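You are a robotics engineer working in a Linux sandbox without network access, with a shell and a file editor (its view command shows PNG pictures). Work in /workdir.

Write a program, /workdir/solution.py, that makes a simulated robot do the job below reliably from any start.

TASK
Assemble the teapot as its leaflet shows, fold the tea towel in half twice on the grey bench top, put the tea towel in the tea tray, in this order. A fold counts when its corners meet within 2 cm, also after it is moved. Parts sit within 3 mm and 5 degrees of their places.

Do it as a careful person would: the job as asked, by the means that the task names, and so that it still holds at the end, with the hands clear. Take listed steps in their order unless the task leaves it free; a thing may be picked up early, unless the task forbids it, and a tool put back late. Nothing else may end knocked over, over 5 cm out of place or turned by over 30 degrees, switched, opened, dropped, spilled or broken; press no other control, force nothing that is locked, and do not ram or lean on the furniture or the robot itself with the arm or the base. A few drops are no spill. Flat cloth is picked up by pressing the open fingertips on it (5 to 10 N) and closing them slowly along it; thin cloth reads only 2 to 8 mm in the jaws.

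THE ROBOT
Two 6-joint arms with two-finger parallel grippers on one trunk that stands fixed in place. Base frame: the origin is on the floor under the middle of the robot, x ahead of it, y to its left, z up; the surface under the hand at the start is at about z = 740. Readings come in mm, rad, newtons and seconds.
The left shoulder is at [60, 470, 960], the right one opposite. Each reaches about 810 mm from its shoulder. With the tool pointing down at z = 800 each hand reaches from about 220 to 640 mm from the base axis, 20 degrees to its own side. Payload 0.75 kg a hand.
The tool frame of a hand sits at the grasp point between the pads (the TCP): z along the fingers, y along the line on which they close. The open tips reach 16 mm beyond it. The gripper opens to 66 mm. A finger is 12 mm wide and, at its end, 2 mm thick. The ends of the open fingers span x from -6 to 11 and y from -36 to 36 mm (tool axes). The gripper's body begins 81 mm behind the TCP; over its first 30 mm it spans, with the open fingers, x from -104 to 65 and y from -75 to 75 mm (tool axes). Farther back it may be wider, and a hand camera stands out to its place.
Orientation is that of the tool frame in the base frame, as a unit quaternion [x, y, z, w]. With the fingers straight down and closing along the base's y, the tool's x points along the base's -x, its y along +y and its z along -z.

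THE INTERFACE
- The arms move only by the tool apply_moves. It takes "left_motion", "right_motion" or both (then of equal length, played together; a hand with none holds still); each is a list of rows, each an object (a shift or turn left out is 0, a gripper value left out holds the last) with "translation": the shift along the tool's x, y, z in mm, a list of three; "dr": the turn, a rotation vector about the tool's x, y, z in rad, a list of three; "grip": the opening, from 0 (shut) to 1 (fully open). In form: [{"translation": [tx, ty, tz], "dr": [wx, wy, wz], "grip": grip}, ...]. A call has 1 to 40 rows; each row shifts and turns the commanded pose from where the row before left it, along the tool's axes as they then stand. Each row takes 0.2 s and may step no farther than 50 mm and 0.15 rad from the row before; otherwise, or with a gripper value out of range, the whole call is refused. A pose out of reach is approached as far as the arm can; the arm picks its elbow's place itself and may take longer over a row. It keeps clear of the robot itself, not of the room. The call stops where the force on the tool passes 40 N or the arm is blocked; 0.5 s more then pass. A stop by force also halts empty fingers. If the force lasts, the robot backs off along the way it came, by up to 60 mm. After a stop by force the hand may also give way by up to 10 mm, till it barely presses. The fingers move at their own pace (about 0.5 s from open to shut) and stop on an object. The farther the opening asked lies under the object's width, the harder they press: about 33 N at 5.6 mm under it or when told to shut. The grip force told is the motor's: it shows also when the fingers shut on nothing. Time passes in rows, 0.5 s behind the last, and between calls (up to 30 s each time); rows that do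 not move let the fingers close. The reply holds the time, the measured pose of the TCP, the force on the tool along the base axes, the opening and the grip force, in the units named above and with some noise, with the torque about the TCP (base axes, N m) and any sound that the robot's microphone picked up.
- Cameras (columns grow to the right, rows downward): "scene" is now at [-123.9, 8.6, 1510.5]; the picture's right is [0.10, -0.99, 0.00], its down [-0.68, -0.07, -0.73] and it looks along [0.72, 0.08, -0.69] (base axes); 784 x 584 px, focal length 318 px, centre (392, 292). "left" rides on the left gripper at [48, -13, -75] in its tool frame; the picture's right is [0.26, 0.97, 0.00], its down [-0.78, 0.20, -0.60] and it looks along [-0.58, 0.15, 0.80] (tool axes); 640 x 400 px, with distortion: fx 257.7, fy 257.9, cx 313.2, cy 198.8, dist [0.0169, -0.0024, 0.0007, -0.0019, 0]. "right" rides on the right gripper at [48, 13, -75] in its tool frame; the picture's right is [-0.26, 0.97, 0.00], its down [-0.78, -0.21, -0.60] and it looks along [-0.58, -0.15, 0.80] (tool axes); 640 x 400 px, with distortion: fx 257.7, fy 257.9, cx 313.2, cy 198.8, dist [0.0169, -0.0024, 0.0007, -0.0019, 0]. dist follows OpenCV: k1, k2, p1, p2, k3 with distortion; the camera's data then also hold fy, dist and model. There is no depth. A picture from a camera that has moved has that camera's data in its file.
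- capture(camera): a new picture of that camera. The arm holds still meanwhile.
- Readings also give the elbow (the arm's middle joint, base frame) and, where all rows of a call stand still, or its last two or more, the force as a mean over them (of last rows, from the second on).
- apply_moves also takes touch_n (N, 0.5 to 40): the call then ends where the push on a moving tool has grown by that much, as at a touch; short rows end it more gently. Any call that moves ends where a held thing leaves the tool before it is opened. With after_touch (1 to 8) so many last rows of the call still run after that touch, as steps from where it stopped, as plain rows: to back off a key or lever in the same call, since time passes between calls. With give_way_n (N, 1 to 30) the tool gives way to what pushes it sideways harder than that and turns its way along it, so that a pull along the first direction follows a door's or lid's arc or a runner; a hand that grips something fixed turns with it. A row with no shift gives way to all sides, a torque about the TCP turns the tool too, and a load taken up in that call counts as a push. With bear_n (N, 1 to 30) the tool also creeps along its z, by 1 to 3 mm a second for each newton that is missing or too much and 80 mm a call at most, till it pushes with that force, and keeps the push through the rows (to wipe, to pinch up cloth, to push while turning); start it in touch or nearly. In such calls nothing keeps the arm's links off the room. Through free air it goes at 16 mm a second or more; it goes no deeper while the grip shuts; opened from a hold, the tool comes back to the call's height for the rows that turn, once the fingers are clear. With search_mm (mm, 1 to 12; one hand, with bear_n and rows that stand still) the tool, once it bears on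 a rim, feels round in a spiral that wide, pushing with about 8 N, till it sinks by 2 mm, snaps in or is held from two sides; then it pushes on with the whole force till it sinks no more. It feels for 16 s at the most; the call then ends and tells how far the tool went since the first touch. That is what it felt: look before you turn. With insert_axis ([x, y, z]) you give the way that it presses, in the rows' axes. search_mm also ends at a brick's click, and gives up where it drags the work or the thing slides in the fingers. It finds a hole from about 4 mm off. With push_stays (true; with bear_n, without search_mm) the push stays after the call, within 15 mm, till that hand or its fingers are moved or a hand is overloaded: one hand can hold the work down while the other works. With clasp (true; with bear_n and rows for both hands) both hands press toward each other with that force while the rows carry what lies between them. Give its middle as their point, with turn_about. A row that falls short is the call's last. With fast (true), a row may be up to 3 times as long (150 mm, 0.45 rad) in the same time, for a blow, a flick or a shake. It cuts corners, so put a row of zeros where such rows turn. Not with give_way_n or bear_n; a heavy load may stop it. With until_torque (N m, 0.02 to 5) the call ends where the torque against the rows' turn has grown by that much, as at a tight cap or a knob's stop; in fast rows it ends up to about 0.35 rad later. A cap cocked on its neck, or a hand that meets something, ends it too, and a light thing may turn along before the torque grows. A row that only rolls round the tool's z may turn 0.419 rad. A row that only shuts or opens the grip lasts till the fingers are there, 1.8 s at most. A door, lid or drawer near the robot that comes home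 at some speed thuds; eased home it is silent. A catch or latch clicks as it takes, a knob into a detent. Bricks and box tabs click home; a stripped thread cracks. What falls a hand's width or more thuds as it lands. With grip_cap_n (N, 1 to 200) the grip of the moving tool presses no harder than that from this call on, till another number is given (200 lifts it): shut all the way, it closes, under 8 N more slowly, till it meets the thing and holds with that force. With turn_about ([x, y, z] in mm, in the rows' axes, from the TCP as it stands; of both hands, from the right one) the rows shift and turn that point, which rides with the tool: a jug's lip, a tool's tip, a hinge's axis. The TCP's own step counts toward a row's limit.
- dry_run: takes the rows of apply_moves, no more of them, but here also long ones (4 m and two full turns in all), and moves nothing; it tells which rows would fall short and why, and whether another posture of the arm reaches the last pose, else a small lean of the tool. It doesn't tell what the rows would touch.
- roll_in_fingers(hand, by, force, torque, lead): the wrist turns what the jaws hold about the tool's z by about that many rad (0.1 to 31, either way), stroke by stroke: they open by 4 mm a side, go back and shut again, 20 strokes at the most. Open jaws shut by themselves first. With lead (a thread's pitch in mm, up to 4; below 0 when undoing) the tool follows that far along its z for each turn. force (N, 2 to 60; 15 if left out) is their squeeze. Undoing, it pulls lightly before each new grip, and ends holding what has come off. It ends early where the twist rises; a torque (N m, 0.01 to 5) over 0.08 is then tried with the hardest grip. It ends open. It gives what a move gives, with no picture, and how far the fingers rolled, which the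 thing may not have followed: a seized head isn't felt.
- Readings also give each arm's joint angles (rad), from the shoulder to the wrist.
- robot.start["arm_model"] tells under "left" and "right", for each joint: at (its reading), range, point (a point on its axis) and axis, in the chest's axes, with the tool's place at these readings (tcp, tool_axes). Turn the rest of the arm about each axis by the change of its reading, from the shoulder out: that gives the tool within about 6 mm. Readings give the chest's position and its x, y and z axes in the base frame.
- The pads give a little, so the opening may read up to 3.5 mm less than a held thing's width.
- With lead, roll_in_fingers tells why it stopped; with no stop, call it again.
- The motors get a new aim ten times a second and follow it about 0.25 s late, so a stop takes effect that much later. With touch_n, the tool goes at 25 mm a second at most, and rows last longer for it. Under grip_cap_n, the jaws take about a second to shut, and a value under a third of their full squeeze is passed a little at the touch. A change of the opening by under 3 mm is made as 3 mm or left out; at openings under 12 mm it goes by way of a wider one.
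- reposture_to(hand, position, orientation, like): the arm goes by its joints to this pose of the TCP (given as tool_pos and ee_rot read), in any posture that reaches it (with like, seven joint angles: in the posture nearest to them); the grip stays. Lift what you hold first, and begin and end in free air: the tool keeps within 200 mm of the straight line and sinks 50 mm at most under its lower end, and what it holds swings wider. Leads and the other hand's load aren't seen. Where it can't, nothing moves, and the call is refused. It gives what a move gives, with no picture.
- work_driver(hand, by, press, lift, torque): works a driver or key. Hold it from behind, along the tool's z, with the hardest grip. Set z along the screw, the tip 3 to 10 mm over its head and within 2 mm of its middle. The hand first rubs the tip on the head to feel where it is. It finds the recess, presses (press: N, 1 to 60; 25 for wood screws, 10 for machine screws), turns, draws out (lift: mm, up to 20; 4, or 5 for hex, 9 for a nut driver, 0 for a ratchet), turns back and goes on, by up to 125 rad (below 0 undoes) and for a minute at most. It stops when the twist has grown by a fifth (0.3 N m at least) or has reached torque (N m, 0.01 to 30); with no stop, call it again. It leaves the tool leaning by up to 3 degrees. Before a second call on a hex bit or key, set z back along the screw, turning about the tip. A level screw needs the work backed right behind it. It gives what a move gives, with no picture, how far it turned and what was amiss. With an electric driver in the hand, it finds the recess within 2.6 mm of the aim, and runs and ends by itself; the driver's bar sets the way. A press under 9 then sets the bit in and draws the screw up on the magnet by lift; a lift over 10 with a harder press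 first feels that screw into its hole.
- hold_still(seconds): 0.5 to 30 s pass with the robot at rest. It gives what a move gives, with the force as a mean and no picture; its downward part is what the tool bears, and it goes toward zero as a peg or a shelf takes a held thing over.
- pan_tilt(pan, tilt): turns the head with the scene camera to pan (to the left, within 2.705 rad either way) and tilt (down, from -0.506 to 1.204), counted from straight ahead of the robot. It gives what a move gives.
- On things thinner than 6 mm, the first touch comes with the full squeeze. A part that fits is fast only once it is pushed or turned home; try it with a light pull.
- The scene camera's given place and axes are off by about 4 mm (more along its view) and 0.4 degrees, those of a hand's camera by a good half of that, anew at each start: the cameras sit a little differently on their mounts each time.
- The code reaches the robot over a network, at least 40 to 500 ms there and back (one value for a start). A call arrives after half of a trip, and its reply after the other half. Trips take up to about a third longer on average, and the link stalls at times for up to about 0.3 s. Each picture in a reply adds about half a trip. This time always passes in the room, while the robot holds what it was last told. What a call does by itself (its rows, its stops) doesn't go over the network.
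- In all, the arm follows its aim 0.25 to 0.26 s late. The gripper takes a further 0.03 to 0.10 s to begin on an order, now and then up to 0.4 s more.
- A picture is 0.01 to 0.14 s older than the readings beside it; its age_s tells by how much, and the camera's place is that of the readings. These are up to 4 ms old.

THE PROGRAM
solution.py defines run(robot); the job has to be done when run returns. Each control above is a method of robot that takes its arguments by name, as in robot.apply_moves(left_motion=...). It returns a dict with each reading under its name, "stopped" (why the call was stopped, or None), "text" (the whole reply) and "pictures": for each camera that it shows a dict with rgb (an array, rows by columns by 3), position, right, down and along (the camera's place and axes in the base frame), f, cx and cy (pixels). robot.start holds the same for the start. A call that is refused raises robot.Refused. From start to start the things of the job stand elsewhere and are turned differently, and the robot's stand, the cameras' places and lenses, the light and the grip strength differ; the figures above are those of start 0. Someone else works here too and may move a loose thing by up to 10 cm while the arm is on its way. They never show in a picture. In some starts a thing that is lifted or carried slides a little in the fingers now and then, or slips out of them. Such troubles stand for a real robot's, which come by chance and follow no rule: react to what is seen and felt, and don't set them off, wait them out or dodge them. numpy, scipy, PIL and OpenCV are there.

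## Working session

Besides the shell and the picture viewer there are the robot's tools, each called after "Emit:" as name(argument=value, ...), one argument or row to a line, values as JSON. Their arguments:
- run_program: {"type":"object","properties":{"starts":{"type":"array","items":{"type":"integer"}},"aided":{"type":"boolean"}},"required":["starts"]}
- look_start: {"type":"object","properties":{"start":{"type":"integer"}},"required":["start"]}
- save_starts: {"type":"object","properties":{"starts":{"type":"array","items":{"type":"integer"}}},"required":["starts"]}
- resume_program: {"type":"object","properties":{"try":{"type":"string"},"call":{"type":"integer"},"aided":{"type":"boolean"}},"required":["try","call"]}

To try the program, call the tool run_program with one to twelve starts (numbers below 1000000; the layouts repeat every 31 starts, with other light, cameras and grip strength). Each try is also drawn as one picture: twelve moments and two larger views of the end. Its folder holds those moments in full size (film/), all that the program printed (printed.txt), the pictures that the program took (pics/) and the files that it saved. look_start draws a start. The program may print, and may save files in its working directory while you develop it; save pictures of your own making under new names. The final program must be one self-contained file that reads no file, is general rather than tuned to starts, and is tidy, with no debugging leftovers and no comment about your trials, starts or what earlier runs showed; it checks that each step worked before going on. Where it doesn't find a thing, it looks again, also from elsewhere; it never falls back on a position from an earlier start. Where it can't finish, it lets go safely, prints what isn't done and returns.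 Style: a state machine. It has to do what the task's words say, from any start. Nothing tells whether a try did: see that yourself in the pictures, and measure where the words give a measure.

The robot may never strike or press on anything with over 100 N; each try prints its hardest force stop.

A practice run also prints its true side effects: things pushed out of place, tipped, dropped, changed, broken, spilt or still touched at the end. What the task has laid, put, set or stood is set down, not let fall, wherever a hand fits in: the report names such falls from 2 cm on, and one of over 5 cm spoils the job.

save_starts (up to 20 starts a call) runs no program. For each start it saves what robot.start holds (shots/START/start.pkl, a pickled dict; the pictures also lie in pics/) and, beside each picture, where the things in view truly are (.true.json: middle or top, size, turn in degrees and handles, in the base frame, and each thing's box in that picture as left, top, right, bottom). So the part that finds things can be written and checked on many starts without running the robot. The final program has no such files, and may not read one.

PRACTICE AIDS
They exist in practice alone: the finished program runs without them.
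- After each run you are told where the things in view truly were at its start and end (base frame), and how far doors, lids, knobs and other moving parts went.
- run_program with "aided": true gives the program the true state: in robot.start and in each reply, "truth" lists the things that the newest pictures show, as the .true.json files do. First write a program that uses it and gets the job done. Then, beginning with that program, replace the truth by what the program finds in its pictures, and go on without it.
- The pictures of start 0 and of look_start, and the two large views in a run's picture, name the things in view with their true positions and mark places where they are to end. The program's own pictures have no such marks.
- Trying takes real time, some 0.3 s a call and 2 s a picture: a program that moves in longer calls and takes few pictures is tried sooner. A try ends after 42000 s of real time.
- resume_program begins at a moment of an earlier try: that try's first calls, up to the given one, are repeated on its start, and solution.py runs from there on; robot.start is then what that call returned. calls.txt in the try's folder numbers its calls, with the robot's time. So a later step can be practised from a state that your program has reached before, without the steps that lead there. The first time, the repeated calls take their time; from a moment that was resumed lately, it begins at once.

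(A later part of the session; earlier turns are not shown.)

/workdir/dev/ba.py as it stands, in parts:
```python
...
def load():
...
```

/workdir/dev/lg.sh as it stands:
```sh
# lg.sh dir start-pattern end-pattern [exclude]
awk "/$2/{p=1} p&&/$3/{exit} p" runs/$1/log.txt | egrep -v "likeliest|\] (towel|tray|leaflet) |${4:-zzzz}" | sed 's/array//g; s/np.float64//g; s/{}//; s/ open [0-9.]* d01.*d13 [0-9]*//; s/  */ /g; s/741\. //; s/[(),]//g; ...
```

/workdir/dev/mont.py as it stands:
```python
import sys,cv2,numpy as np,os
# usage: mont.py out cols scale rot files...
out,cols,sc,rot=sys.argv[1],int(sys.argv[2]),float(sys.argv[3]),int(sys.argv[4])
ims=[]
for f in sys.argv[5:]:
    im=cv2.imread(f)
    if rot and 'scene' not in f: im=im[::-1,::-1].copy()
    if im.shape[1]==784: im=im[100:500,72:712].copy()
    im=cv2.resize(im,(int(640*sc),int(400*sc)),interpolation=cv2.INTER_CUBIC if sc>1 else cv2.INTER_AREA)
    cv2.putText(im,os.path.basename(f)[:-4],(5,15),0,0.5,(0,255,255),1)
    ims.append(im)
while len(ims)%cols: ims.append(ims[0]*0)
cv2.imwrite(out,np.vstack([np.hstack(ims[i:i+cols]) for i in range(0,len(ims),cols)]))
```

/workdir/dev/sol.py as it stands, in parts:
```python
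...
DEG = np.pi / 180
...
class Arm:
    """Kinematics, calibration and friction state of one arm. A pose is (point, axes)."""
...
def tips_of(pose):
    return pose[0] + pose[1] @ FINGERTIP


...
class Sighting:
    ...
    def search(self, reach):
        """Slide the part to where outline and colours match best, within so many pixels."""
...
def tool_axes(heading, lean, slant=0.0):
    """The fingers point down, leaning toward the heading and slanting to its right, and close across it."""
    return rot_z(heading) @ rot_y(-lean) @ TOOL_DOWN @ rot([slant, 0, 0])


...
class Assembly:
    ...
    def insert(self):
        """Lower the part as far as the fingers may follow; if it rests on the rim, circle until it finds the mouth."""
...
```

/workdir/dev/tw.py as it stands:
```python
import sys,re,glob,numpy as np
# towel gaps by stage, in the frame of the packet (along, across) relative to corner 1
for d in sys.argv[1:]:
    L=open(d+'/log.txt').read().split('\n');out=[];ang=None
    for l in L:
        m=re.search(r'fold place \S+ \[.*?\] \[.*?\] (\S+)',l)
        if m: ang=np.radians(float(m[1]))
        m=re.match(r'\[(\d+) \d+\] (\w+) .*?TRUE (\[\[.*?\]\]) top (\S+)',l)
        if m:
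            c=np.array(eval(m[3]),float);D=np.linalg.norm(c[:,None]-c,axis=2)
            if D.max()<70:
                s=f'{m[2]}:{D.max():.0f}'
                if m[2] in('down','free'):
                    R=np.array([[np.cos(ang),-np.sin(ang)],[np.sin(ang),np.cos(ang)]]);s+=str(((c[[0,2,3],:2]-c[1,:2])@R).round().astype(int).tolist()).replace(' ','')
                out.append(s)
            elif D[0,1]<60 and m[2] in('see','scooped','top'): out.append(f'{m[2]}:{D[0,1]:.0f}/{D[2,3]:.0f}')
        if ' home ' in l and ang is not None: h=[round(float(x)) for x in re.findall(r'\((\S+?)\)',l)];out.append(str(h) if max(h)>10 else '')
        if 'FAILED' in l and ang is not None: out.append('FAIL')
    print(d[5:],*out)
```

View /tmp/m.png

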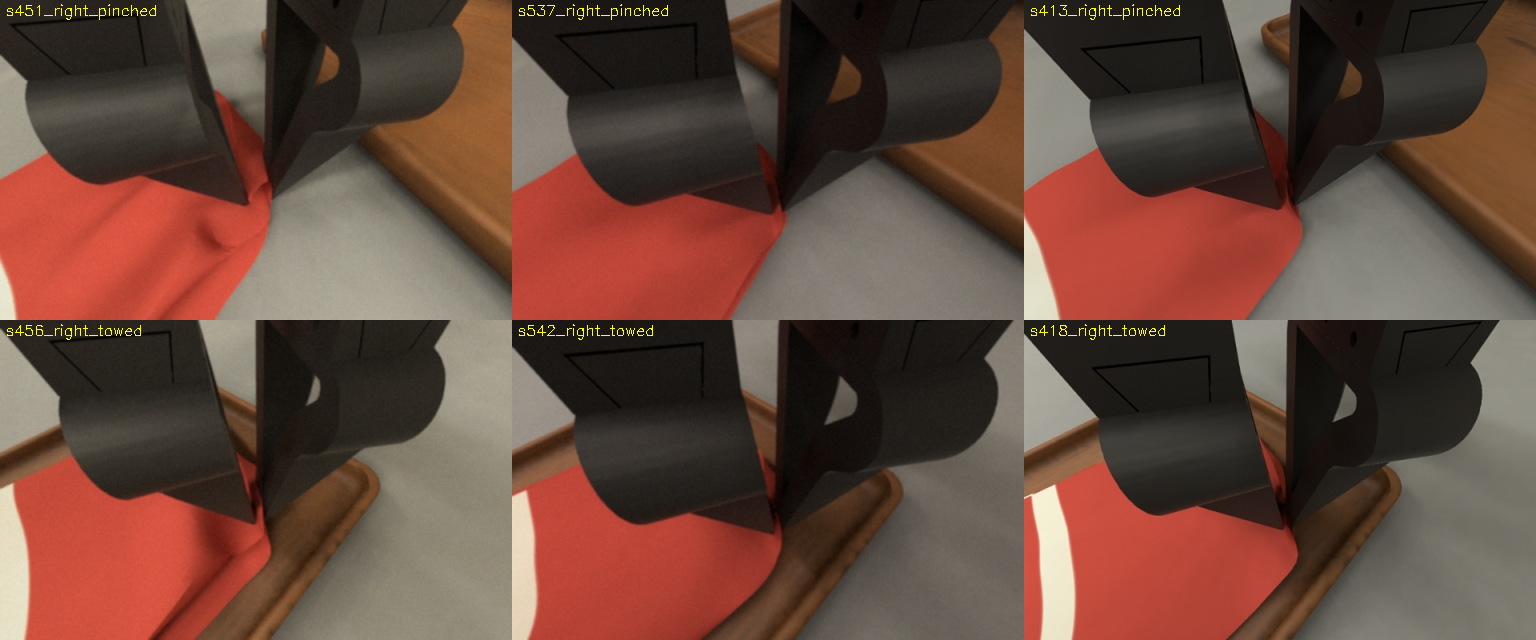

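```bash
cd /workdir && for d in runs/04[0-9]* runs/05[0-6]*; do if grep -q "STATE put_in_tray" $d/log.txt 2>/dev/null; then echo $d $(grep -o "INSIDE = [0-9]*\|GAP, INSIDE = .*" $d/solution.py | tail -1) $(awk '/STATE put_in_tray/{p=1} p' $d/log.txt | grep -E " shut |FAILED" | cut -d' ' -f3-5 | tr '\n' ' '); fi; done; python dev/tw.py runs/055_start34 runs/051* runs/052* runs/053* runs/054*
```

```text
runs/050_start35 GAP, INSIDE = 44, 22 shut [4.6] TRUE
runs/050_start36 GAP, INSIDE = 44, 22 shut [3.2] TRUE
runs/050_start37 GAP, INSIDE = 44, 22 shut [8.9] TRUE
runs/050_start40 GAP, INSIDE = 44, 22 shut [3.9] TRUE
runs/050_start44 GAP, INSIDE = 44, 22 shut [2.5] TRUE
runs/050_start58 GAP, INSIDE = 44, 22 shut [3.7] TRUE
runs/051_start42 GAP, INSIDE = 44, 22 shut [12.8] TRUE FAILED the tea shut [6.6] TRUE
runs/055_start31 GAP, INSIDE = 44, 22 shut [4.6] TRUE
runs/055_start32 GAP, INSIDE = 44, 22 shut [6.5] TRUE
runs/055_start33 GAP, INSIDE = 44, 22 shut [4.9] TRUE
runs/055_start34 GAP, INSIDE = 44, 22 shut [2.7] TRUE
runs/055_start38 GAP, INSIDE = 44, 22 shut [6.3] TRUE
runs/055_start39 GAP, INSIDE = 44, 22 shut [12.0] TRUE FAILED the tea shut [12.2] TRUE FAILED the tea shut [3.6] TRUE
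runs/055_start40 GAP, INSIDE = 44, 22 shut [5.0] TRUE
runs/055_start41 GAP, INSIDE = 44, 22 shut [3.9] TRUE
runs/055_start45 GAP, INSIDE = 44, 22 shut [3.9] TRUE
runs/056_start34 GAP, INSIDE = 48, 19 shut [3.9] TRUE
055_start34 see:9/12 see:8/12 scooped:9/9 top:8/13 down:55[[7,-3],[-27,-4],[-20,-7]] see:8/38 see:8/37 see:8/39 see:9/53 [15, -5, 17, 8] see:8/50 [33, 26, 25, 25]
051_start42 see:9/12 see:10/12 see:9/14 scooped:9/28 top:9/182 see:9/76  see:8/68  FAIL see:9/67  see:5/70 [12, 28, 32, 0]
052_start42 see:10/9 see:10/8 scooped:9/11 top:9/13 near:64 down:37[[7,-5],[-20,-28],[-16,-25]] free:34[[8,-2],[-12,-21],[-10,-20]] see:26 
053_start42 top:10/11 down:42[[7,-5],[-13,15],[-5,23]] free:53[[7,-6],[17,25],[21,27]] see:33 
054_start42 top:9/12 down:36[[7,-5],[-10,-2],[-6,1]] open:53 free:10[[7,-5],[5,-6],[8,-5]] see:10 
```

```bash
cd /workdir && cat dev/sc.py; python dev/sc.py runs/055* runs/057* | cut -c1-220; python - <<'E'
import sys;sys.path.insert(0,'/workdir/dev')
from sol import *
for lean in (20,25,30):
    axes = tool_axes(np.pi / 2, lean * DEG, 40 * DEG)
    print(lean, np.array([0,-134,1])-22*axes[:,1]+[20,32,3.5]-np.array([17,-42,0]), axes[:,1], axes[:,2])
E
```

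```text
import sys,re,glob,numpy as np
# scoop geometry in the strip's frame, relative to the left tips at the tent
for d in sys.argv[1:]:
    L=open(d+'/log.txt').read().split('\n');seen=None
    for l in L:
        m=re.search(r'\] SEE \[.*?\] (\S+)',l)
        if m: ang=np.radians((float(m[1])+90)%180-90);R=np.array([[np.cos(ang),-np.sin(ang),0],[np.sin(ang),np.cos(ang),0],[0,0,1]])
        m=re.search(r'corner -1 -1 (\S+) \[(.*?)\]',l)
        if m: seen=np.array(m[2].split(),float);mer=m[1]
        m=re.match(r'\[(\d+) \d+\] (tent|under|scooped) .*?TRUE (\[\[.*?\]\]) top (\S+)',l)
        if m:
            c=np.array(eval(m[3]),float);t=[np.array(eval(x)) for x in re.findall(r'array\((\[.*?\])\)',l)]
            f=lambda p:str(((p-o)@R).round().astype(int).tolist()).replace(' ','')
            if m[2]=='tent': o=np.r_[t[0][:2],740];s=f"{d[5:].replace('start','')} Lz{t[0][2]-740:.0f} c{f(c[2])}{f(c[3])} seen{f(seen)[:-3] if seen is not None else ''}]"
            elif m[2]=='under': s+=f" under{f(t[1])}"
            else: print(s,f"shut{f(t[1])} c{f(c[2])}{f(c[3])} span {np.linalg.norm(t[0]-t[1]):.0f}",re.findall(r'\), ([\d.]+)\)',l)[-1])
055_31 Lz64 c[-26,-95,1][-21,-101,3] seen[-27,-95] under[10,-67,17] shut[-3,-58,20] c[-23,-85,28][-16,-90,31] span 82 2.6
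055_32 Lz66 c[-28,-96,1][-22,-101,4] seen[-25,-95] under[12,-68,17] shut[-1,-59,18] c[-22,-86,28][-16,-91,29] span 86 2.7
055_33 Lz59 c[-21,-100,1][-15,-105,6] seen[-25,-90] under[14,-62,16] shut[0,-55,16] c[-20,-89,20][-11,-95,26] span 80 2.5
055_34 Lz78 c[-27,-87,1][-20,-93,3] seen[-25,-88] under[12,-60,16] shut[-4,-50,18] c[-22,-80,24][-17,-87,25] span 79 2.3
055_38 Lz63 c[-21,-63,1][-17,-100,1] seen[-19,-95] under[17,-68,19] shut[3,-60,19] c[-14,-71,13][-11,-91,26] span 84 2.5
055_39 Lz60 c[-23,-96,1][-17,-102,4] seen[-21,-90] under[10,-62,17] shut[1,-55,17] c[-20,-86,24][-16,-92,25] span 80 2.5
055_40 Lz79 c[-25,-88,1][-20,-92,3] seen[-22,-91] under[14,-64,17] shut[0,-56,17] c[-19,-83,26][-14,-86,29] span 84 2.6
055_41 Lz64 c[-21,-91,1][-16,-95,5] seen[-21,-91] under[12,-62,17] shut[2,-54,16] c[-15,-81,24][-11,-87,25] span 80 2.2
055_45 Lz63 c[-22,-99,1][-17,-104,4] seen[-23,-91] under[14,-64,17] shut[-2,-55,18] c[-16,-88,25][-13,-92,26] span 80 2.5
057_43 Lz65 c[-29,-91,1][-26,-95,2] seen[-32,-92] under[6,-64,17] shut[-10,-56,18] c[-23,-83,15][-22,-87,21] span 82 2.3
057_47 Lz78 c[-28,-88,1][-22,-96,5] seen[-26,-85] under[10,-56,17] shut[-2,-49,15] c[-24,-83,20][-13,-90,25] span 77 2.5
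057_48 Lz64 c[-25,-98,1][-21,-103,3] seen[-25,-87] under[12,-58,17] shut[-1,-51,17] c[-24,-92,18][-14,-97,24] span 76 2.5
057_49 Lz62 c[-21,-96,1][-17,-103,5] seen[-21,-94] under[13,-63,17] shut[0,-55,17] c[-17,-87,16][-14,-91,21] span 83 2.8
057_51 Lz65 c[-21,-92,1][-18,-100,3] seen[-22,-85] under[17,-57,19] shut[4,-48,19] c[-20,-87,1][-11,-92,25] span 74 1.8
057_51 Lz63 c[-21,-92,1][-17,-98,4] seen[-19,-75] under[19,-42,19] shut[7,-33,20] c[-19,-87,15][-12,-93,21] span 61 2.4
057_52 Lz65 c[-22,-94,1][-16,-101,3] seen[-20,-83] under[17,-56,17] shut[4,-44,20] c[-20,-85,24][-11,-92,28] span 69 2.3
057_53 Lz66 c[-22,-95,1][-17,-99,3] seen[-24,-92] under[12,-63,17] shut[-3,-54,18] c[-18,-87,20][-14,-92,21] span 81 2.5
057_54 Lz64 c[-24,-95,1][-19,-100,4] seen[-24,-87] under[11,-59,17] shut[-3,-49,16] c[-23,-86,20][-16,-93,22] span 74 2.4
057_59 Lz64 c[-22,-91,1][-18,-97,5] seen[-26,-87] under[11,-57,17] shut[-2,-51,14] c[-16,-83,15][-13,-88,17] span 78 2.6
057_60 Lz65 c[-24,-95,1][-20,-100,5] seen[-27,-96] under[10,-68,17] shut[-4,-59,17] c[-20,-85,25][-16,-89,27] span 85 2.5
20 [ 19.9 -64.8  17.8] [-0.8  0.2 -0.6] [ 0.6  0.3 -0.7]
25 [ 19.9 -66.   17.3] [-0.8  0.3 -0.6] [ 0.6  0.3 -0.7]
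30 [ 19.9 -67.1  16.7] [-0.8  0.3 -0.6] [ 0.6  0.4 -0.7]
```

```bash
cd /workdir && python dev/mont.py /tmp/m.png 3 0.8 0 $(ls runs/057_start51/*right_{tent,under,scooped}.png | sort | head -6) $(ls runs/057_start53/*right_{tent,under,scooped}.png | sort | head -3); W=150 sh dev/lg.sh 057_start51 "STATE take_end" "STATE fold_again" | grep -E "corner|pressed|shut"
```

```text
414 corner -1 1 0.91 [416 70.5 ] moved [-0.8 0.6] 0.00 true-seen []
419 pressed [[ 1.3 -1.2 -0.1] [-1.1 1.6 7.4]]
421 shut [2.4] TRUE [[659 -281 743] [657 -274 741] [348 -24 741] [346 -31 744]] top 758 sides [393 118 400 137] 
424 corner -1 -1 0.66 [336 -26.2 ] moved [-0.3 11.4] 0.00 true-seen [[1.0 -7.7 0.0] [4.1 -15.3 2.0]]
430 shut [1.8] TRUE [[660 -274 743] [657 -267 741] [337 -29 741] [341 -39 765]] top 790 sides [382 126 405 137] 
437 corner -1 -1 0.64 [344 -20.7 ] moved [7.7 5.5] 0.00 true-seen [[-2.0 -16.7 0.0] [1.3 -22.9 3.0]]
443 shut [2.4] TRUE [[660 -274 743] [657 -267 741] [337 -30 755] [339 -39 761]] top 794 sides [383 127 398 138] 
```

View /tmp/m.png

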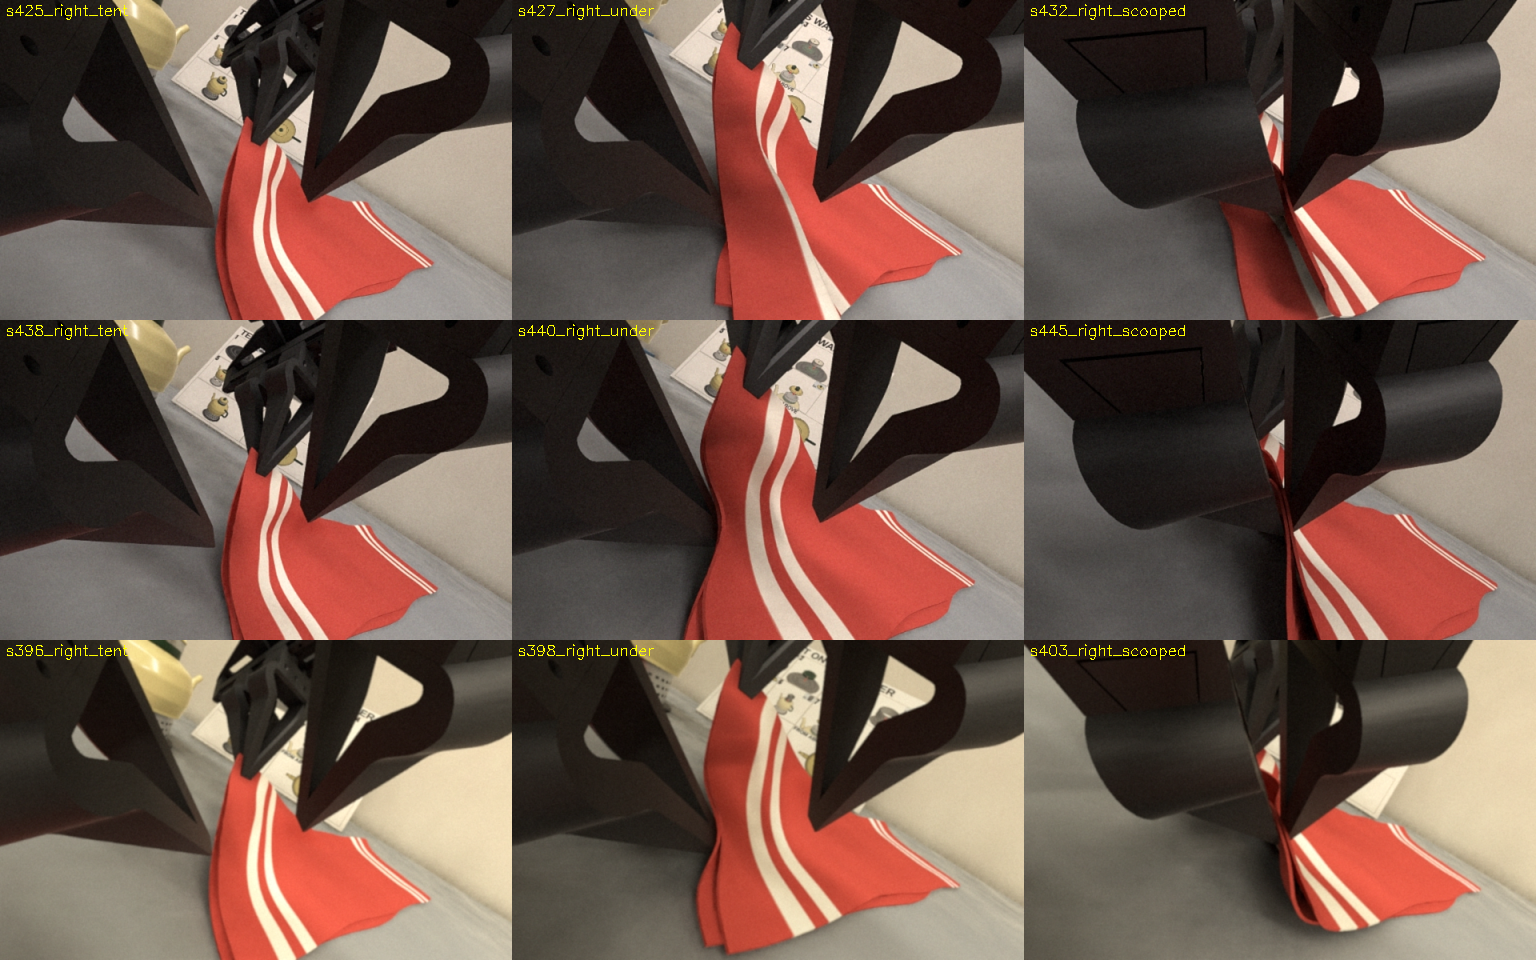

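```bash
cd /workdir && python - <<'E'
import sys,pickle,re;sys.path.insert(0,'/workdir/dev')
from sol import *
np.set_printoptions(precision=1,suppress=True,linewidth=200)
for s in (43,47,48,52,59,60):
    f=open(f'runs/057_start{s}/views.pkl','rb')
    while 1:
        try: v=pickle.load(f)
        except EOFError: break
        if v['tag']=='find_far_end':
            a=Arm('right');a.offset,a.shoulder,a.stand=v['offset'],v['shoulder'],v['stand'];a.joints=v['q']
            print(s,v['n'],v['q']/DEG,v['offset']/DEG,tips_of(a.pose))
E
W=250 sh dev/lg.sh 057_start59 "STATE fold_again" "STATE look_at" | sed 's/TRUE.*sides//'
```

```text
43 374 [ 54.   43.2  67.9   8.2  47.9 -13.1] [-0.3  0.1 -0.4  1.   2.5  1.3] [376.1  -5.8 874.5]
47 405 [56.4 40.2 72.   2.6 48.  -4. ] [-1.2  0.1 -0.3  4.3 -0.  -0.3] [354.9 -11.9 878.9]
435 STATE fold_again
435 fold place 22.41 [557 -55.2 ] [410 30. 741] -30.00 -0.00 33.61 34.54
436 off {'right': [ -0.3 0.8 -13.1]}
439 top  [350 129 322 139] [[307 143 953] 2.6 [266 77.2 937] 2.3]
440 off {'right': [ 1.2 1.2 -8.5]}
441 off {'right': [ -1.4 -1.4 -15.4]}
442 near  [192 140 209 139] [[416 81.  886 ] 2.6 [373 12.3 860] 2.3]
443 corner 1 -1 0.93 [482 -72.9 ] moved [21.4 5. ] 0.00 true-seen [[-1.0 -0.7 3.0] [-14.5 0.7 0.0]]
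444 off {'right': [ -2.8 -3.5 -13.5]}
446 down  [180 139 194 138] [[504 41.6 783] 2.6 [467 -29.3 757] 2.3]
449 open  [210 139 193 127] [[510 47.9 785] 25.1 [478 -34.3 768] 24.8]
450 off {'right': [ -2.1 -3.9 -17.6]}
451 free  [210 139 199 135] [[520 76.3 807] 25.1 [505 -48.5 753] 24.8]
452 off {'right': [ -4.  -4.6 -17.8]}Traceback (most recent call last):
  File "<stdin>", line 5, in <module>
FileNotFoundError: [Errno 2] No such file or directory: 'runs/057_start48/views.pkl'
```

```bash
cd /workdir && grep -n "\"off\"" -B6 -A3 runs/057_start59/solution.py | head -30; for s in 43 47 48 49 51 52 53 54 59 60; do echo $s $(grep -c " off " runs/057_start$s/log.txt); done; grep " off " runs/057_start59/log.txt | cut -c1-80 | sed -n '1,200p' | awk 'NR%3==0' | head -50; grep " cal " runs/057_start59/log.txt | cut -c1-400; ls runs/057_start59 | head -60 | tr '\n' ' '
```

```text
43 12
47 12
48 14
49 11
51 18
52 12
53 8
54 11
59 20
60 14
[38 93]    off {'left': array([ -1.3,   1.5, -12.2])}
[86 181]    off {'right': array([-0.6, -0.3, -9.7])}
[357 669]    off {'right': array([-0. , -1.3, -7.8])}
[414 795]    off {'left': array([ 4.4,  5.2, -4. ])}
[440 848]    off {'right': array([ 1.2,  1.2, -8.5])}
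[450 862]    off {'right': array([ -2.1,  -3.9, -17.6])}
[94 197] cal [(array([ 0.3,  0.1, -0.3, -0.4,  1.6, -2. ]), array([ 5. , -1.3, -0.4]), array([ 0.1, -0. ,  0. ])), (array([ 0. ,  0.3, -0.7,  0.2,  0.6, -0.2]), array([-0.8, -0.3, -1. ]), array([-0.1, -0.1,  0. ]))] [-0.1 -0.1  0.1  0.1  0.   0.   0.   0.1]
calls.txt film.png log.txt printed.txt s324_scene_see.png s339_scene_see.png s355_left_pinched.png s356_right_pinched.png s358_left_hanging.png s359_right_hanging.png s362_left_laid.png s363_right_laid.png s369_scene_see.png s383_scene_see.png s389_scene_see.png s395_scene_see.png s411_scene_see.png s428_right_tent.png s430_right_under.png s434_left_scooped.png s435_right_scooped.png s437_scene_top.png s438_left_top.png s439_right_top.png s442_right_near.png s445_left_down.png s446_right_down.png s448_left_open.png s449_right_open.png s451_right_free.png s456_scene_see.png s469_scene_see.png s479_right_pinched.png s481_scene_towing.png s482_right_towing.png s484_right_towed.png s490_scene_see.png solution.py state119.pkl state142.pkl state166.pkl state192.pkl state220.pkl state241.pkl state271.pkl state294.pkl state320.pkl state324.pkl state335.pkl state339.pkl state365.pkl state369.pkl state379.pkl state383.pkl state385.pkl state389.pkl state391.pkl state395.pkl state407.pkl state411.pkl 
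```

```bash
cd /workdir && grep -n "off'" runs/057_start59/solution.py dev/*.py | head; cat dev/guard.py; diff <(sed -n '/^class Arm/,/^def run/p' runs/057_start59/solution.py) <(sed -n '/^class Arm/,/^def run/p' dev/sol.py) | head -40; for s in 59 51 48; do echo; grep -E " off |STATE" runs/057_start$s/log.txt | awk '/ off /{print prev; print} /STATE/{prev=$0}' | uniq | sed 's/array//g; s/  */ /g' | tr '\n' ' ' | cut -c1-1800; done
```

```text
runs/057_start59/solution.py:2077:    if e and not r: dbg('   off',e)
dev/guard.py:11:    if e and not r: dbg('   off',e)
dev/kin2.py:19:    for name,ix in(('off',[]),('shift',[9,10,11]),('flex1',[8]),('flex',[19,20,22]),('len',[24,25,26]),('mount',range(27,33)),('focal',[33]),('s+f',[8,9,10,11]),('s+m+foc',[9,10,11,*range(27,34)])):
_follow=Rig.follow
def follow(self,paths,*a,**k):
    L,R=self.arms;n=len(next(iter(paths.values())));P={x:paths.get(x,[x.pose]*n) for x in self.arms}
    if len(self.bench.feet)==7 and self.bench.feet[LID][2]>800:
        g=[min(room(L,l,L.opening,hand_points(r,R.opening)),room(R,r,R.opening,hand_points(l,L.opening))) for l,r in zip(P[L],P[R]) if length(l[0]-r[0])<330]
        ob=self.bench.obstacles();o=min(room(x,p,x.opening,ob) for x in paths for p in paths[x])
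        bad=[(x.side,i,x.inverse(p)/DEG) for x in paths for i,p in enumerate(paths[x]) if not x.reaches(p)]
        if g and min(g)<15 or o<10 or bad: dbg('   close',min(g+[99]),'obst',o,bad[-1:])
    r=_follow(self,paths,*a,**k)
    e={x.side:x.pose[0]-p[-1][0] for x,p in paths.items() if length(x.pose[0]-p[-1][0])>7 and p[-1][0][2]<1040}
    if e and not r: dbg('   off',e)
    return r
Rig.follow=follow

[0 0] STATE survey [5 19] off {'left': ([ 87.1, 158.7, 45.1])} [0 0] STATE survey [7 20] off {'left': ([ 81.6, -197.2, 45.1])} [0 0] STATE survey [38 93] off {'left': ([ -1.3, 1.5, -12.2])} [0 0] STATE survey [57 124] off {'left': ([ -0.3, 0.5, -10.1])} [0 0] STATE survey [70 154] off {'right': ([-1.3, 0.5, -8.4])} [0 0] STATE survey [86 181] off {'right': ([-0.6, -0.3, -9.7])} [0 0] STATE survey [93 192] off {'right': ([ -1.2, -0.3, -11.1])} [324 605] STATE slide_towel [335 627] off {'right': ([ -6.2, -2.5, -13.8])} [339 634] STATE fold_once [357 669] off {'right': ([-0. , -1.3, -7.8])} [369 693] STATE slide_towel [379 726] off {'right': ([-0.1, -5.4, -9.4])} [395 751] STATE slide_towel [407 780] off {'left': ([ -1.7, 3.4, -12.6]), 'right': ([ -1.5, -4.6, -13.2])} [411 787] STATE take_end [414 795] off {'left': ([ 4.4, 5.2, -4. ])} [411 787] STATE take_end [424 817] off {'left': ([-0.9, 3.8, -8.2])} [435 838] STATE fold_again [436 844] off {'right': ([ -0.3, 0.8, -13.1])} [435 838] STATE fold_again [440 848] off {'right': ([ 1.2, 1.2, -8.5])} [435 838] STATE fold_again [441 851] off {'right': ([ -1.4, -1.4, -15.4])} [435 838] STATE fold_again [444 857] off {'right': ([ -2.8, -3.5, -13.5])} [435 838] STATE fold_again [450 862] off {'right': ([ -2.1, -3.9, -17.6])} [435 838] STATE fold_again [452 864] off {'right': ([ -4. , -4.6, -17.8])} [456 872] STATE slide_towel [465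 904] off {'left': ([-6.5, -0.4, -7.6])} 

[0 0] STATE survey [31 89] off {'left': ([-3.6, -2.2, 5.8])} [0 0] STATE survey [38 99] off {'left': ([ -2.6, 3.5, -15.6])} [0 0] STATE survey [56 130] off {'left': ([-0.6, 0.3, -8.7])} [0 0] STATE survey [72 163] off {'right': ([ -1.2, -3.8, -14.9])} [0 0] STATE survey [89 193] off {'right': ([ -2.1, -1.5, -13.1])} [113 235] STATE hand_over [118 250] off {'right': ([ 1.3, -6.8, -14.7])} [293 563] STATE pick_part [296 574] off {'right': ([ 6.6, -4.4, 2.6])} [293 563] STATE pick_part [299 579] off {'right': ([-3.7, -3. , -8.1])} [293 563] STATE pick_part [307 596] off {'right': ([-2.6, -1.5, -7.3])} [349 682] STATE seat_part [352 690] off {'left': ([ 2.1, -1.4, 8.4])} [396 770] STATE slide_towel [406 802] off {'right': ([ 0.3, -7.2, -8.4])} [410 810] STATE take_end [422 835] off {'left': ([-0.6, 2.3, -6.7])} [410 810] STATE take_end [435 860] off {'left': ([-1.3, 2.2, -9.3])} [445 873] STATE fold_again [446 879] off {'left': ([-7.3, -6.7, -1.2]), 'right': ([ 0.8, 4.2, -12.9])} [445 873] STATE fold_again [450 883] off {'left': ([-7.2, -3.3, 3.3])} [445 873] STATE fold_again [451 886] off {'left': ([-5.5, -6.6, 1.6])} [445 873] STATE fold_again [454 892] off {'left': ([-10.4, -9. , 0.7]), 'right': ([-6.7, 2.3, 3.3])} [466 906] STATE slide_towel [477 940] off {'right': ([-1.4, -4.6, -7.2])} 

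[0 0] STATE survey [39 96] off {'left': ([ -1.2, 2.3, -12.1])} [0 0] STATE survey [54 121] off {'left': ([-2.5, 2.3, -9. ])} [0 0] STATE survey [98 200] off {'right': ([ -1.5, -0.2, -10.4])} [264 501] STATE seat_part [269 512] off {'left': ([ 2.5, -1.2, 6.8])} [295 555] STATE seat_part [305 573] off {'left': ([2.4, 0.3, 6.7])} [324 613] STATE pick_part [326 618] off {'left': ([-5.7, -4.2, -0.6])} [405 765] STATE seat_part [410 775] off {'left': ([ 3.1, -0.7, 6.4])} [424 796] STATE fold_once [430 810] off {'right': ([-5.4, 5.3, -1.4])} [453 859] STATE slide_towel [463 891] off {'left': ([-4.2, 0.6, -7.4]), 'right': ([-1.3, 0.2, -7.9])} [467 898] STATE take_end [480 925] off {'left': ([ 0.4, 4.5, -8.1])} [490 942] STATE fold_again [491 948] off {'right': ([ -2.6, 2.5, -13.7])} [490 942] STATE fold_again [505 966] off {'right': ([ -1.7, -2.7, -11.2])} [490 942] STATE fold_again [507 968] off {'right': ([ -1.1, -3.4, -11.5])} [511 975] STATE slide_towel [521 1007] off {'right': ([ -1.7, -2.7, -11.5])} 
```

```bash
cd /workdir && cat > dev/st.py <<'E'
import sys,re,numpy as np
for d in sys.argv[1:]:
    T={};S={}
    for l in open(d+'/log.txt'):
        m=re.search(r'SEATED (.*?) [\d.]+ \[(.*?)\] \S+ TRUE \[(.*?)\].*TRUE \[(.*?)\]',l)
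        if m:
            n=m[1].split()[-1];T[n]=np.array(eval(m[3]))[:2];S[n]=np.array(m[2].split(),float)[:2]
            if n in('dish','ring'): T['base']=np.array(eval(m[4]))[:2]
    if 'base' in T: print(d[5:],' '.join(f"{n[:4]}{(T[n]-T['base']).astype(int).tolist()}({S[n][0]:.1f},{S[n][1]:.1f})".replace(' ','') for n in T if n!='base'))
E
python dev/st.py runs/055* runs/057*; tail -30 runs/057_start51/printed.txt; ls runs/057_start51 | grep -v "^s"
```

```text
055_start31 dish[0,1](-0.3,0.3) teal[0,1](0.2,0.7) ring[-1,0](-1.1,-0.3) teap[-1,1](-0.2,0.5) stra[0,1](-0.5,-0.3) lid[1,1](-0.7,-0.3)
055_start32 dish[-1,1](-0.2,-0.1) teal[-1,0](0.1,-0.2) ring[0,2](0.2,0.7) teap[0,2](0.5,1.5) stra[0,2](-0.2,0.7) lid[0,2](1.1,0.1)
055_start33 dish[1,0](1.7,0.3) teal[1,-1](1.2,-0.5) ring[0,1](-2.1,-1.3) teap[-1,1](-1.3,-0.3) stra[0,0](-0.5,-1.5) lid[0,2](-0.3,1.4)
055_start34 dish[0,1](0.2,-1.1) teal[1,1](3.6,1.0) ring[1,0](-1.4,-0.6) teap[1,0](0.1,0.2) stra[2,1](-0.6,0.3) lid[3,1](0.4,0.3)
055_start38 dish[0,0](1.1,-1.6) teal[0,0](1.1,-0.3) ring[-1,0](-0.9,-0.6) teap[-1,0](-0.3,0.6) stra[0,1](0.0,-0.5) lid[1,0](0.7,0.3)
055_start39 dish[0,0](0.3,0.3) teal[0,0](3.7,0.3) ring[0,0](0.2,0.3) teap[0,0](0.8,0.2) stra[0,0](0.6,0.2) lid[-1,2](-0.4,1.4)
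055_start40 dish[0,0](-0.9,0.2) teal[0,1](-0.1,1.0) ring[0,-1](-1.0,-0.6) teap[1,0](0.4,0.8) stra[2,-1](0.8,-0.8) lid[2,-1](1.5,1.5)
055_start41 dish[-1,-1](-0.0,-0.1) teal[-1,-1](-0.0,-0.3) ring[0,0](-0.3,0.7) teap[0,-1](-0.3,0.2) stra[0,-1](-0.3,-0.6) lid[1,1](-0.0,1.0)
055_start45 dish[-1,0](-0.8,0.7) teal[-1,0](-0.1,0.7) ring[0,0](-0.5,0.3) teap[-1,1](-0.7,1.2) stra[0,1](0.2,-0.2) lid[1,0](1.0,-0.7)
057_start43 dish[0,1](0.5,-1.1) teal[0,1](0.1,0.4) ring[1,1](0.7,0.5) teap[1,0](1.1,0.2) stra[0,1](-0.2,0.5) lid[-1,2](1.8,3.0)
057_start46 dish[0,0](-1.1,-0.1) teal[0,1](1.2,-0.1) ring[0,0](-0.9,0.0) teap[-1,0](-1.2,-0.2) stra[0,0](-0.8,-0.6) lid[1,1](0.5,0.7)
057_start47 dish[1,0](-0.0,-0.1) teal[0,1](0.3,0.2) ring[0,1](-2.8,-2.0) teap[1,2](0.7,0.1) stra[2,2](-0.0,-0.5) lid[3,3](0.1,-0.3)
057_start48 dish[1,0](-0.0,0.1) teal[0,0](-0.2,0.1) ring[0,0](-0.6,0.2) teap[0,0](-0.4,-0.2) stra[1,0](0.4,-0.1) lid[2,0](0.8,-0.4)
057_start49 dish[0,1](-0.6,0.3) teal[0,0](-0.4,0.2) ring[1,1](1.1,0.2) teap[1,1](0.6,1.0) stra[0,2](-0.2,0.8) lid[1,2](0.2,0.5)
057_start50 dish[1,0](0.1,-0.1) teal[-1,0](-0.6,0.1) ring[-1,1](-1.2,0.6) teap[-1,2](-1.3,0.1)
057_start51 dish[-1,0](-0.4,0.3) teal[-1,1](-0.2,0.9) ring[-1,1](-0.1,-0.6) teap[-2,2](-0.8,0.4) stra[-2,2](-0.9,0.2) lid[-3,2](0.8,0.9)
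057_start52 dish[-1,0](-1.0,-0.1) teal[0,1](0.7,-0.3) ring[0,1](0.2,-0.1) teap[-1,0](0.1,0.4) stra[-1,0](-0.2,-0.1) lid[0,1](-0.1,0.0)
057_start53 dish[0,0](-0.2,-0.5) teal[0,0](0.5,-0.1) ring[-1,1](-0.6,0.3) teap[0,2](0.4,1.2) stra[0,1](0.1,0.1) lid[1,2](1.0,0.7)
057_start54 dish[0,1](-0.0,0.4) teal[0,1](0.1,0.7) ring[-1,0](-0.4,0.1) teap[-1,0](-0.7,0.3) stra[-1,0](-0.3,0.2) lid[0,0](0.8,0.6)
057_start59 dish[1,0](0.3,-0.0) teal[1,1](0.4,0.5) ring[1,1](1.8,-0.2) teap[0,1](0.2,0.1) stra[0,2](0.0,-0.0) lid[1,1](1.2,-0.2)
057_start60 dish[0,0](-0.1,0.0) teal[0,0](0.2,0.5) ring[-2,1](-1.3,0.3) teap[-2,2](-0.8,2.0) stra[-1,2](-0.1,0.2) lid[0,2](0.1,0.9)
hand_over: stopped in row 6 (right hand): the held thing left the tool; the commanded pose is now the measured one
All done.
calls.txt
film.png
log.txt
printed.txt
```

```bash
cd /workdir && cat > dev/st2.py <<'E'
import sys,pickle,os,numpy as np
for d in sys.argv[1:]:
    if not os.path.exists(d+'/views.pkl'): continue
    f=open(d+'/views.pkl','rb')
    while 1:
        try: v=pickle.load(f)
        except Exception: break
    T=v['truth'];c=lambda n:np.array(T[n].get('centre',T[n].get('top')))[:2]
    print(d[5:],[(n[:4],(c(n)-c('base')).astype(int).tolist()) for n in('dish','tealight','ring','teapot','strainer','lid')])
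print(T['lid'],T['base'],T['towel'])
E
python dev/st2.py runs/055* runs/057*
```

```text
055_start31 [('dish', [0, 1]), ('teal', [0, 1]), ('ring', [-1, 0]), ('teap', [0, 1]), ('stra', [0, 1]), ('lid', [1, 1])]
055_start32 [('dish', [-1, 1]), ('teal', [-1, 0]), ('ring', [0, 2]), ('teap', [0, 2]), ('stra', [0, 2]), ('lid', [0, 2])]
055_start33 [('dish', [1, 0]), ('teal', [1, -1]), ('ring', [0, 1]), ('teap', [0, 0]), ('stra', [0, 1]), ('lid', [0, 2])]
055_start34 [('dish', [0, 1]), ('teal', [1, 1]), ('ring', [1, 0]), ('teap', [2, 1]), ('stra', [2, 1]), ('lid', [3, 1])]
055_start38 [('dish', [0, 0]), ('teal', [0, 0]), ('ring', [-1, 0]), ('teap', [0, 0]), ('stra', [0, 0]), ('lid', [1, 0])]
055_start40 [('dish', [0, 0]), ('teal', [0, 1]), ('ring', [0, -1]), ('teap', [2, -1]), ('stra', [2, -1]), ('lid', [2, -1])]
055_start45 [('dish', [-1, 0]), ('teal', [-1, 0]), ('ring', [0, 1]), ('teap', [0, 1]), ('stra', [0, 0]), ('lid', [1, 0])]
057_start43 [('dish', [0, 1]), ('teal', [0, 1]), ('ring', [1, 1]), ('teap', [0, 1]), ('stra', [0, 1]), ('lid', [-1, 2])]
057_start46 [('dish', [0, 1]), ('teal', [0, 1]), ('ring', [0, 0]), ('teap', [1, 0]), ('stra', [1, 0]), ('lid', [1, 1])]
057_start47 [('dish', [1, 0]), ('teal', [1, 1]), ('ring', [1, 1]), ('teap', [2, 2]), ('stra', [2, 2]), ('lid', [3, 3])]
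057_start49 [('dish', [1, 0]), ('teal', [0, 0]), ('ring', [1, 1]), ('teap', [1, 2]), ('stra', [1, 2]), ('lid', [1, 2])]
057_start50 [('dish', [0, 0]), ('teal', [-1, 0]), ('ring', [-1, 1]), ('teap', [-1, 2]), ('stra', [19, 127]), ('lid', [254, -690])]
057_start52 [('dish', [-1, 1]), ('teal', [0, 1]), ('ring', [0, 1]), ('teap', [-1, 0]), ('stra', [-1, 0]), ('lid', [0, 1])]
057_start53 [('dish', [0, 0]), ('teal', [0, 0]), ('ring', [-1, 1]), ('teap', [0, 1]), ('stra', [0, 1]), ('lid', [1, 2])]
057_start54 [('dish', [0, 1]), ('teal', [0, 1]), ('ring', [-1, 0]), ('teap', [0, 0]), ('stra', [0, 0]), ('lid', [0, 0])]
057_start59 [('dish', [1, 0]), ('teal', [1, 1]), ('ring', [1, 1]), ('teap', [0, 1]), ('stra', [0, 2]), ('lid', [1, 1])]
057_start60 [('dish', [0, -1]), ('teal', [0, 0]), ('ring', [-2, 1]), ('teap', [-2, 2]), ('stra', [-1, 1]), ('lid', [0, 2])]
{'name': 'teapot lid', 'centre': [494.0, 289.0, 897.0], 'size': [60.0, 60.0, 32.0], 'yaw': -108.0, 'tilt': 0, 'foot_top_z': [881.0, 913.0]} {'name': 'teapot warmer base', 'centre': [494.0, 287.0, 746.0], 'size': [120.0, 120.0, 13.0], 'yaw': -112.0, 'tilt': 0, 'foot_top_z': [740.0, 753.0]} {'name': 'tea towel', 'centre': [348.0, -113.0, 744.0], 'corners': [[395.0, -2.0, 744.0], [259.0, -21.0, 750.0], [299.0, -224.0, 743.0], [436.0, -195.0, 759.0]], 'top_z': 762.0, 'own_corners': [[394.0, -5.0, 742.0], [393.0, -13.0, 741.0], [394.0, -5.0, 746.0], [395.0, -2.0, 744.0]], 'lies_open': 0.28}
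```

```bash
cd /workdir && sed -n 80,203p src/30_parts.py
```

```text
UPRIGHT = np.eye(3)
GOOD_MATCH, FAIR_MATCH = 0.42, 0.27


class Sighting:
    """A part's pose as one picture shows it. screens holds the poses of parts that may hide it."""

    def __init__(self, view, part, pose, screens=None):
        self.view, self.part, self.screens = view, part, screens or {}
        self.eye, self.camera_axes = view.eye, view.axes
        self.foot, self.axes = pose
        self.merit = self.share = 0.0

    @property
    def distance(self):
        return length(self.view.eye - self.foot)

    @property
    def tilt(self):
        return np.arccos(min(self.axes[2, 2], 1))

    def unscreened(self, points):
        shown = np.ones(len(points), bool)
        for part, (foot, axes) in self.screens.items():
            if part is not self.part:
                shown &= ~part.hides((points - foot) @ axes, (self.view.eye - foot) @ axes)
        return shown

    def lines(self):
        """The outline's points, their pixels and the normals there."""
        step = max(2 * self.distance / self.view.focal[0], self.part.radius / 12)
        outline = self.part.outline((self.view.eye - self.foot) @ self.axes, step)
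        points, ahead = self.foot + np.array(outline) @ self.axes.T
        shown = self.unscreened(points)
        pixels = self.view.project(points[shown])
        return points[shown], pixels, normals_of(pixels, self.view.project(ahead[shown]))

    def search(self, reach):
        """Slide the part to where outline and colours match best, within so many pixels."""
        view = self.view
        points, pixels, normals = self.lines()
        swatches, colours = self.part.swatches((view.eye - self.foot) @ self.axes)
        swatches = self.foot + swatches @ self.axes.T
        shown = self.unscreened(swatches)
        if len(points) < 10 or not shown.any():
            self.merit = self.share = 0.0
            return self
        shifts = np.mgrid[-reach:reach + 1, -reach:reach + 1].reshape(2, -1, 1).transpose(1, 2, 0)

        def mean_in_view(values, spots):
            clear = view.sample(view.clear, spots)
            return (values * clear).mean(1) / np.maximum(clear.mean(1), 0.45)

        match = view.sample(view.grain, pixels + shifts) * (normals @ [1, -1j]) ** 2
        spots = view.project(swatches[shown]) + shifts
        misfit = length((view.sample(view.colour, spots) - colours[shown]) / ([0.7, 0.22, 0.22] if view.arm else [0.4, 0.13, 0.13]))
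        merit = mean_in_view(match.real, pixels + shifts) * np.sqrt(mean_in_view(1 / (1 + misfit ** 2), spots))
        best = merit.argmax()
        self.merit, self.share = merit[best], view.sample(view.clear, pixels + shifts[best]).mean()
        if self.merit > 0 and reach:
            middle = points.mean(0)
            self.foot = self.foot + view.cast(view.project(middle) + shifts[best], middle[2]) - middle
        return self

    def refine(self, rise=0.3, tip=0.2 * DEG):
        """Fit the outline to the edges. rise and tip: how far height and tilt may be off."""
        view = self.view
        stiffness = np.diag(1 / np.array([20, 20, rise, tip, tip]) ** 2)
        total = np.zeros(5)
        for reach in (4, 3, 3, 2, 2) if self.distance < 300 else (3, 2, 2, 2):
            points, pixels, normals = self.lines()
            clear = view.sample(view.clear, pixels)
            if clear.sum() < 10:
                break
            gaps, weights = view.nearest_edges(pixels, normals, reach)
            weights *= clear * 10 / clear.sum() / (1 + (3 * gaps / reach) ** 2)
            pivot = self.foot + self.axes[:, 2] * self.part.height / 2
            motions = [*np.eye(3), *(np.cross(axis, points - pivot) for axis in np.eye(3)[:2])]
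            slopes = np.array([((view.project(points + motion / 1000) - pixels) * normals).sum(1) * 1000
                               for motion in motions])
            step = np.linalg.solve(slopes * weights @ slopes.T + stiffness, slopes * weights @ gaps - stiffness @ total)
            total += step
            turn = rot([*step[3:], 0])
            self.foot, self.axes = pivot + step[:3] + turn @ (self.foot - pivot), turn @ self.axes
        return self.search(0)

    def crispness(self):
        """The merit, weighed by how exactly the outline lies on edges."""
        _, pixels, normals = self.lines()
        clear = self.view.sample(self.view.clear, pixels)
        if clear.sum() < 10:
            return 0.0
        gaps, weights = self.view.nearest_edges(pixels, normals, 2)
        return self.merit * (weights / (1 + (2 * gaps) ** 2))[clear].mean()


def likeliest(view, part, guesses, reach, stray, screens=None):
    """The best sighting that grows out of these (pose, odds); stray is how far it may move from its guess."""
    def score(pose, odds):
        seen = Sighting(view, part, pose, screens).search(reach).refine(0.6, 0.5 * DEG)
        return (seen.crispness() + 0.04) * odds / (1 + (length(seen.foot - pose[0]) / stray) ** 2), seen

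    scores = [score(*guess) for guess in guesses]
    dbg("likeliest", [round(100 * s[0]) for s in scores])  #DBG
    return max(scores, key=lambda scored: scored[0])[1]


def as_held(view, part, hold):
    """The part in the fingers, which may have slid down or swung since it lay there as in hold."""
    tips, axes = tips_of(view.tool), view.tool[1]
    guesses = [((tips + axes @ rot_y(swing * DEG) @ (hold[0] - FINGERTIP) - slide * UP, axes @ rot_y(swing * DEG) @ hold[1]),
                (0.7 if slide else 1) * (0.6 if swing else 1))
               for slide in (0, 2.5, 5, 8) for swing in (0, -6, 6, -13, 13)]
    return likeliest(view, part, guesses, 5, 3.0)


def scan(view, part, height=BENCH):
    """The best match for a part with its foot at this height, anywhere over the bench."""
    cells = np.mgrid[230:880:80, -720:900:100, height:height + 0.5].reshape(3, -1).T
    reaches = (60 * view.focal[0] / np.maximum((cells - view.eye) @ view.axes[:, 2], 300)).astype(int)
    found = [Sighting(view, part, (cell, UPRIGHT)).search(reach)
             for cell, reach, shown in zip(cells, reaches, view.shows(cells)) if shown]
    found.sort(key=lambda sighting: -sighting.merit)
    return max((sighting.search(2).refine() for sighting in found[:4]), key=lambda sighting: sighting.merit)
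```

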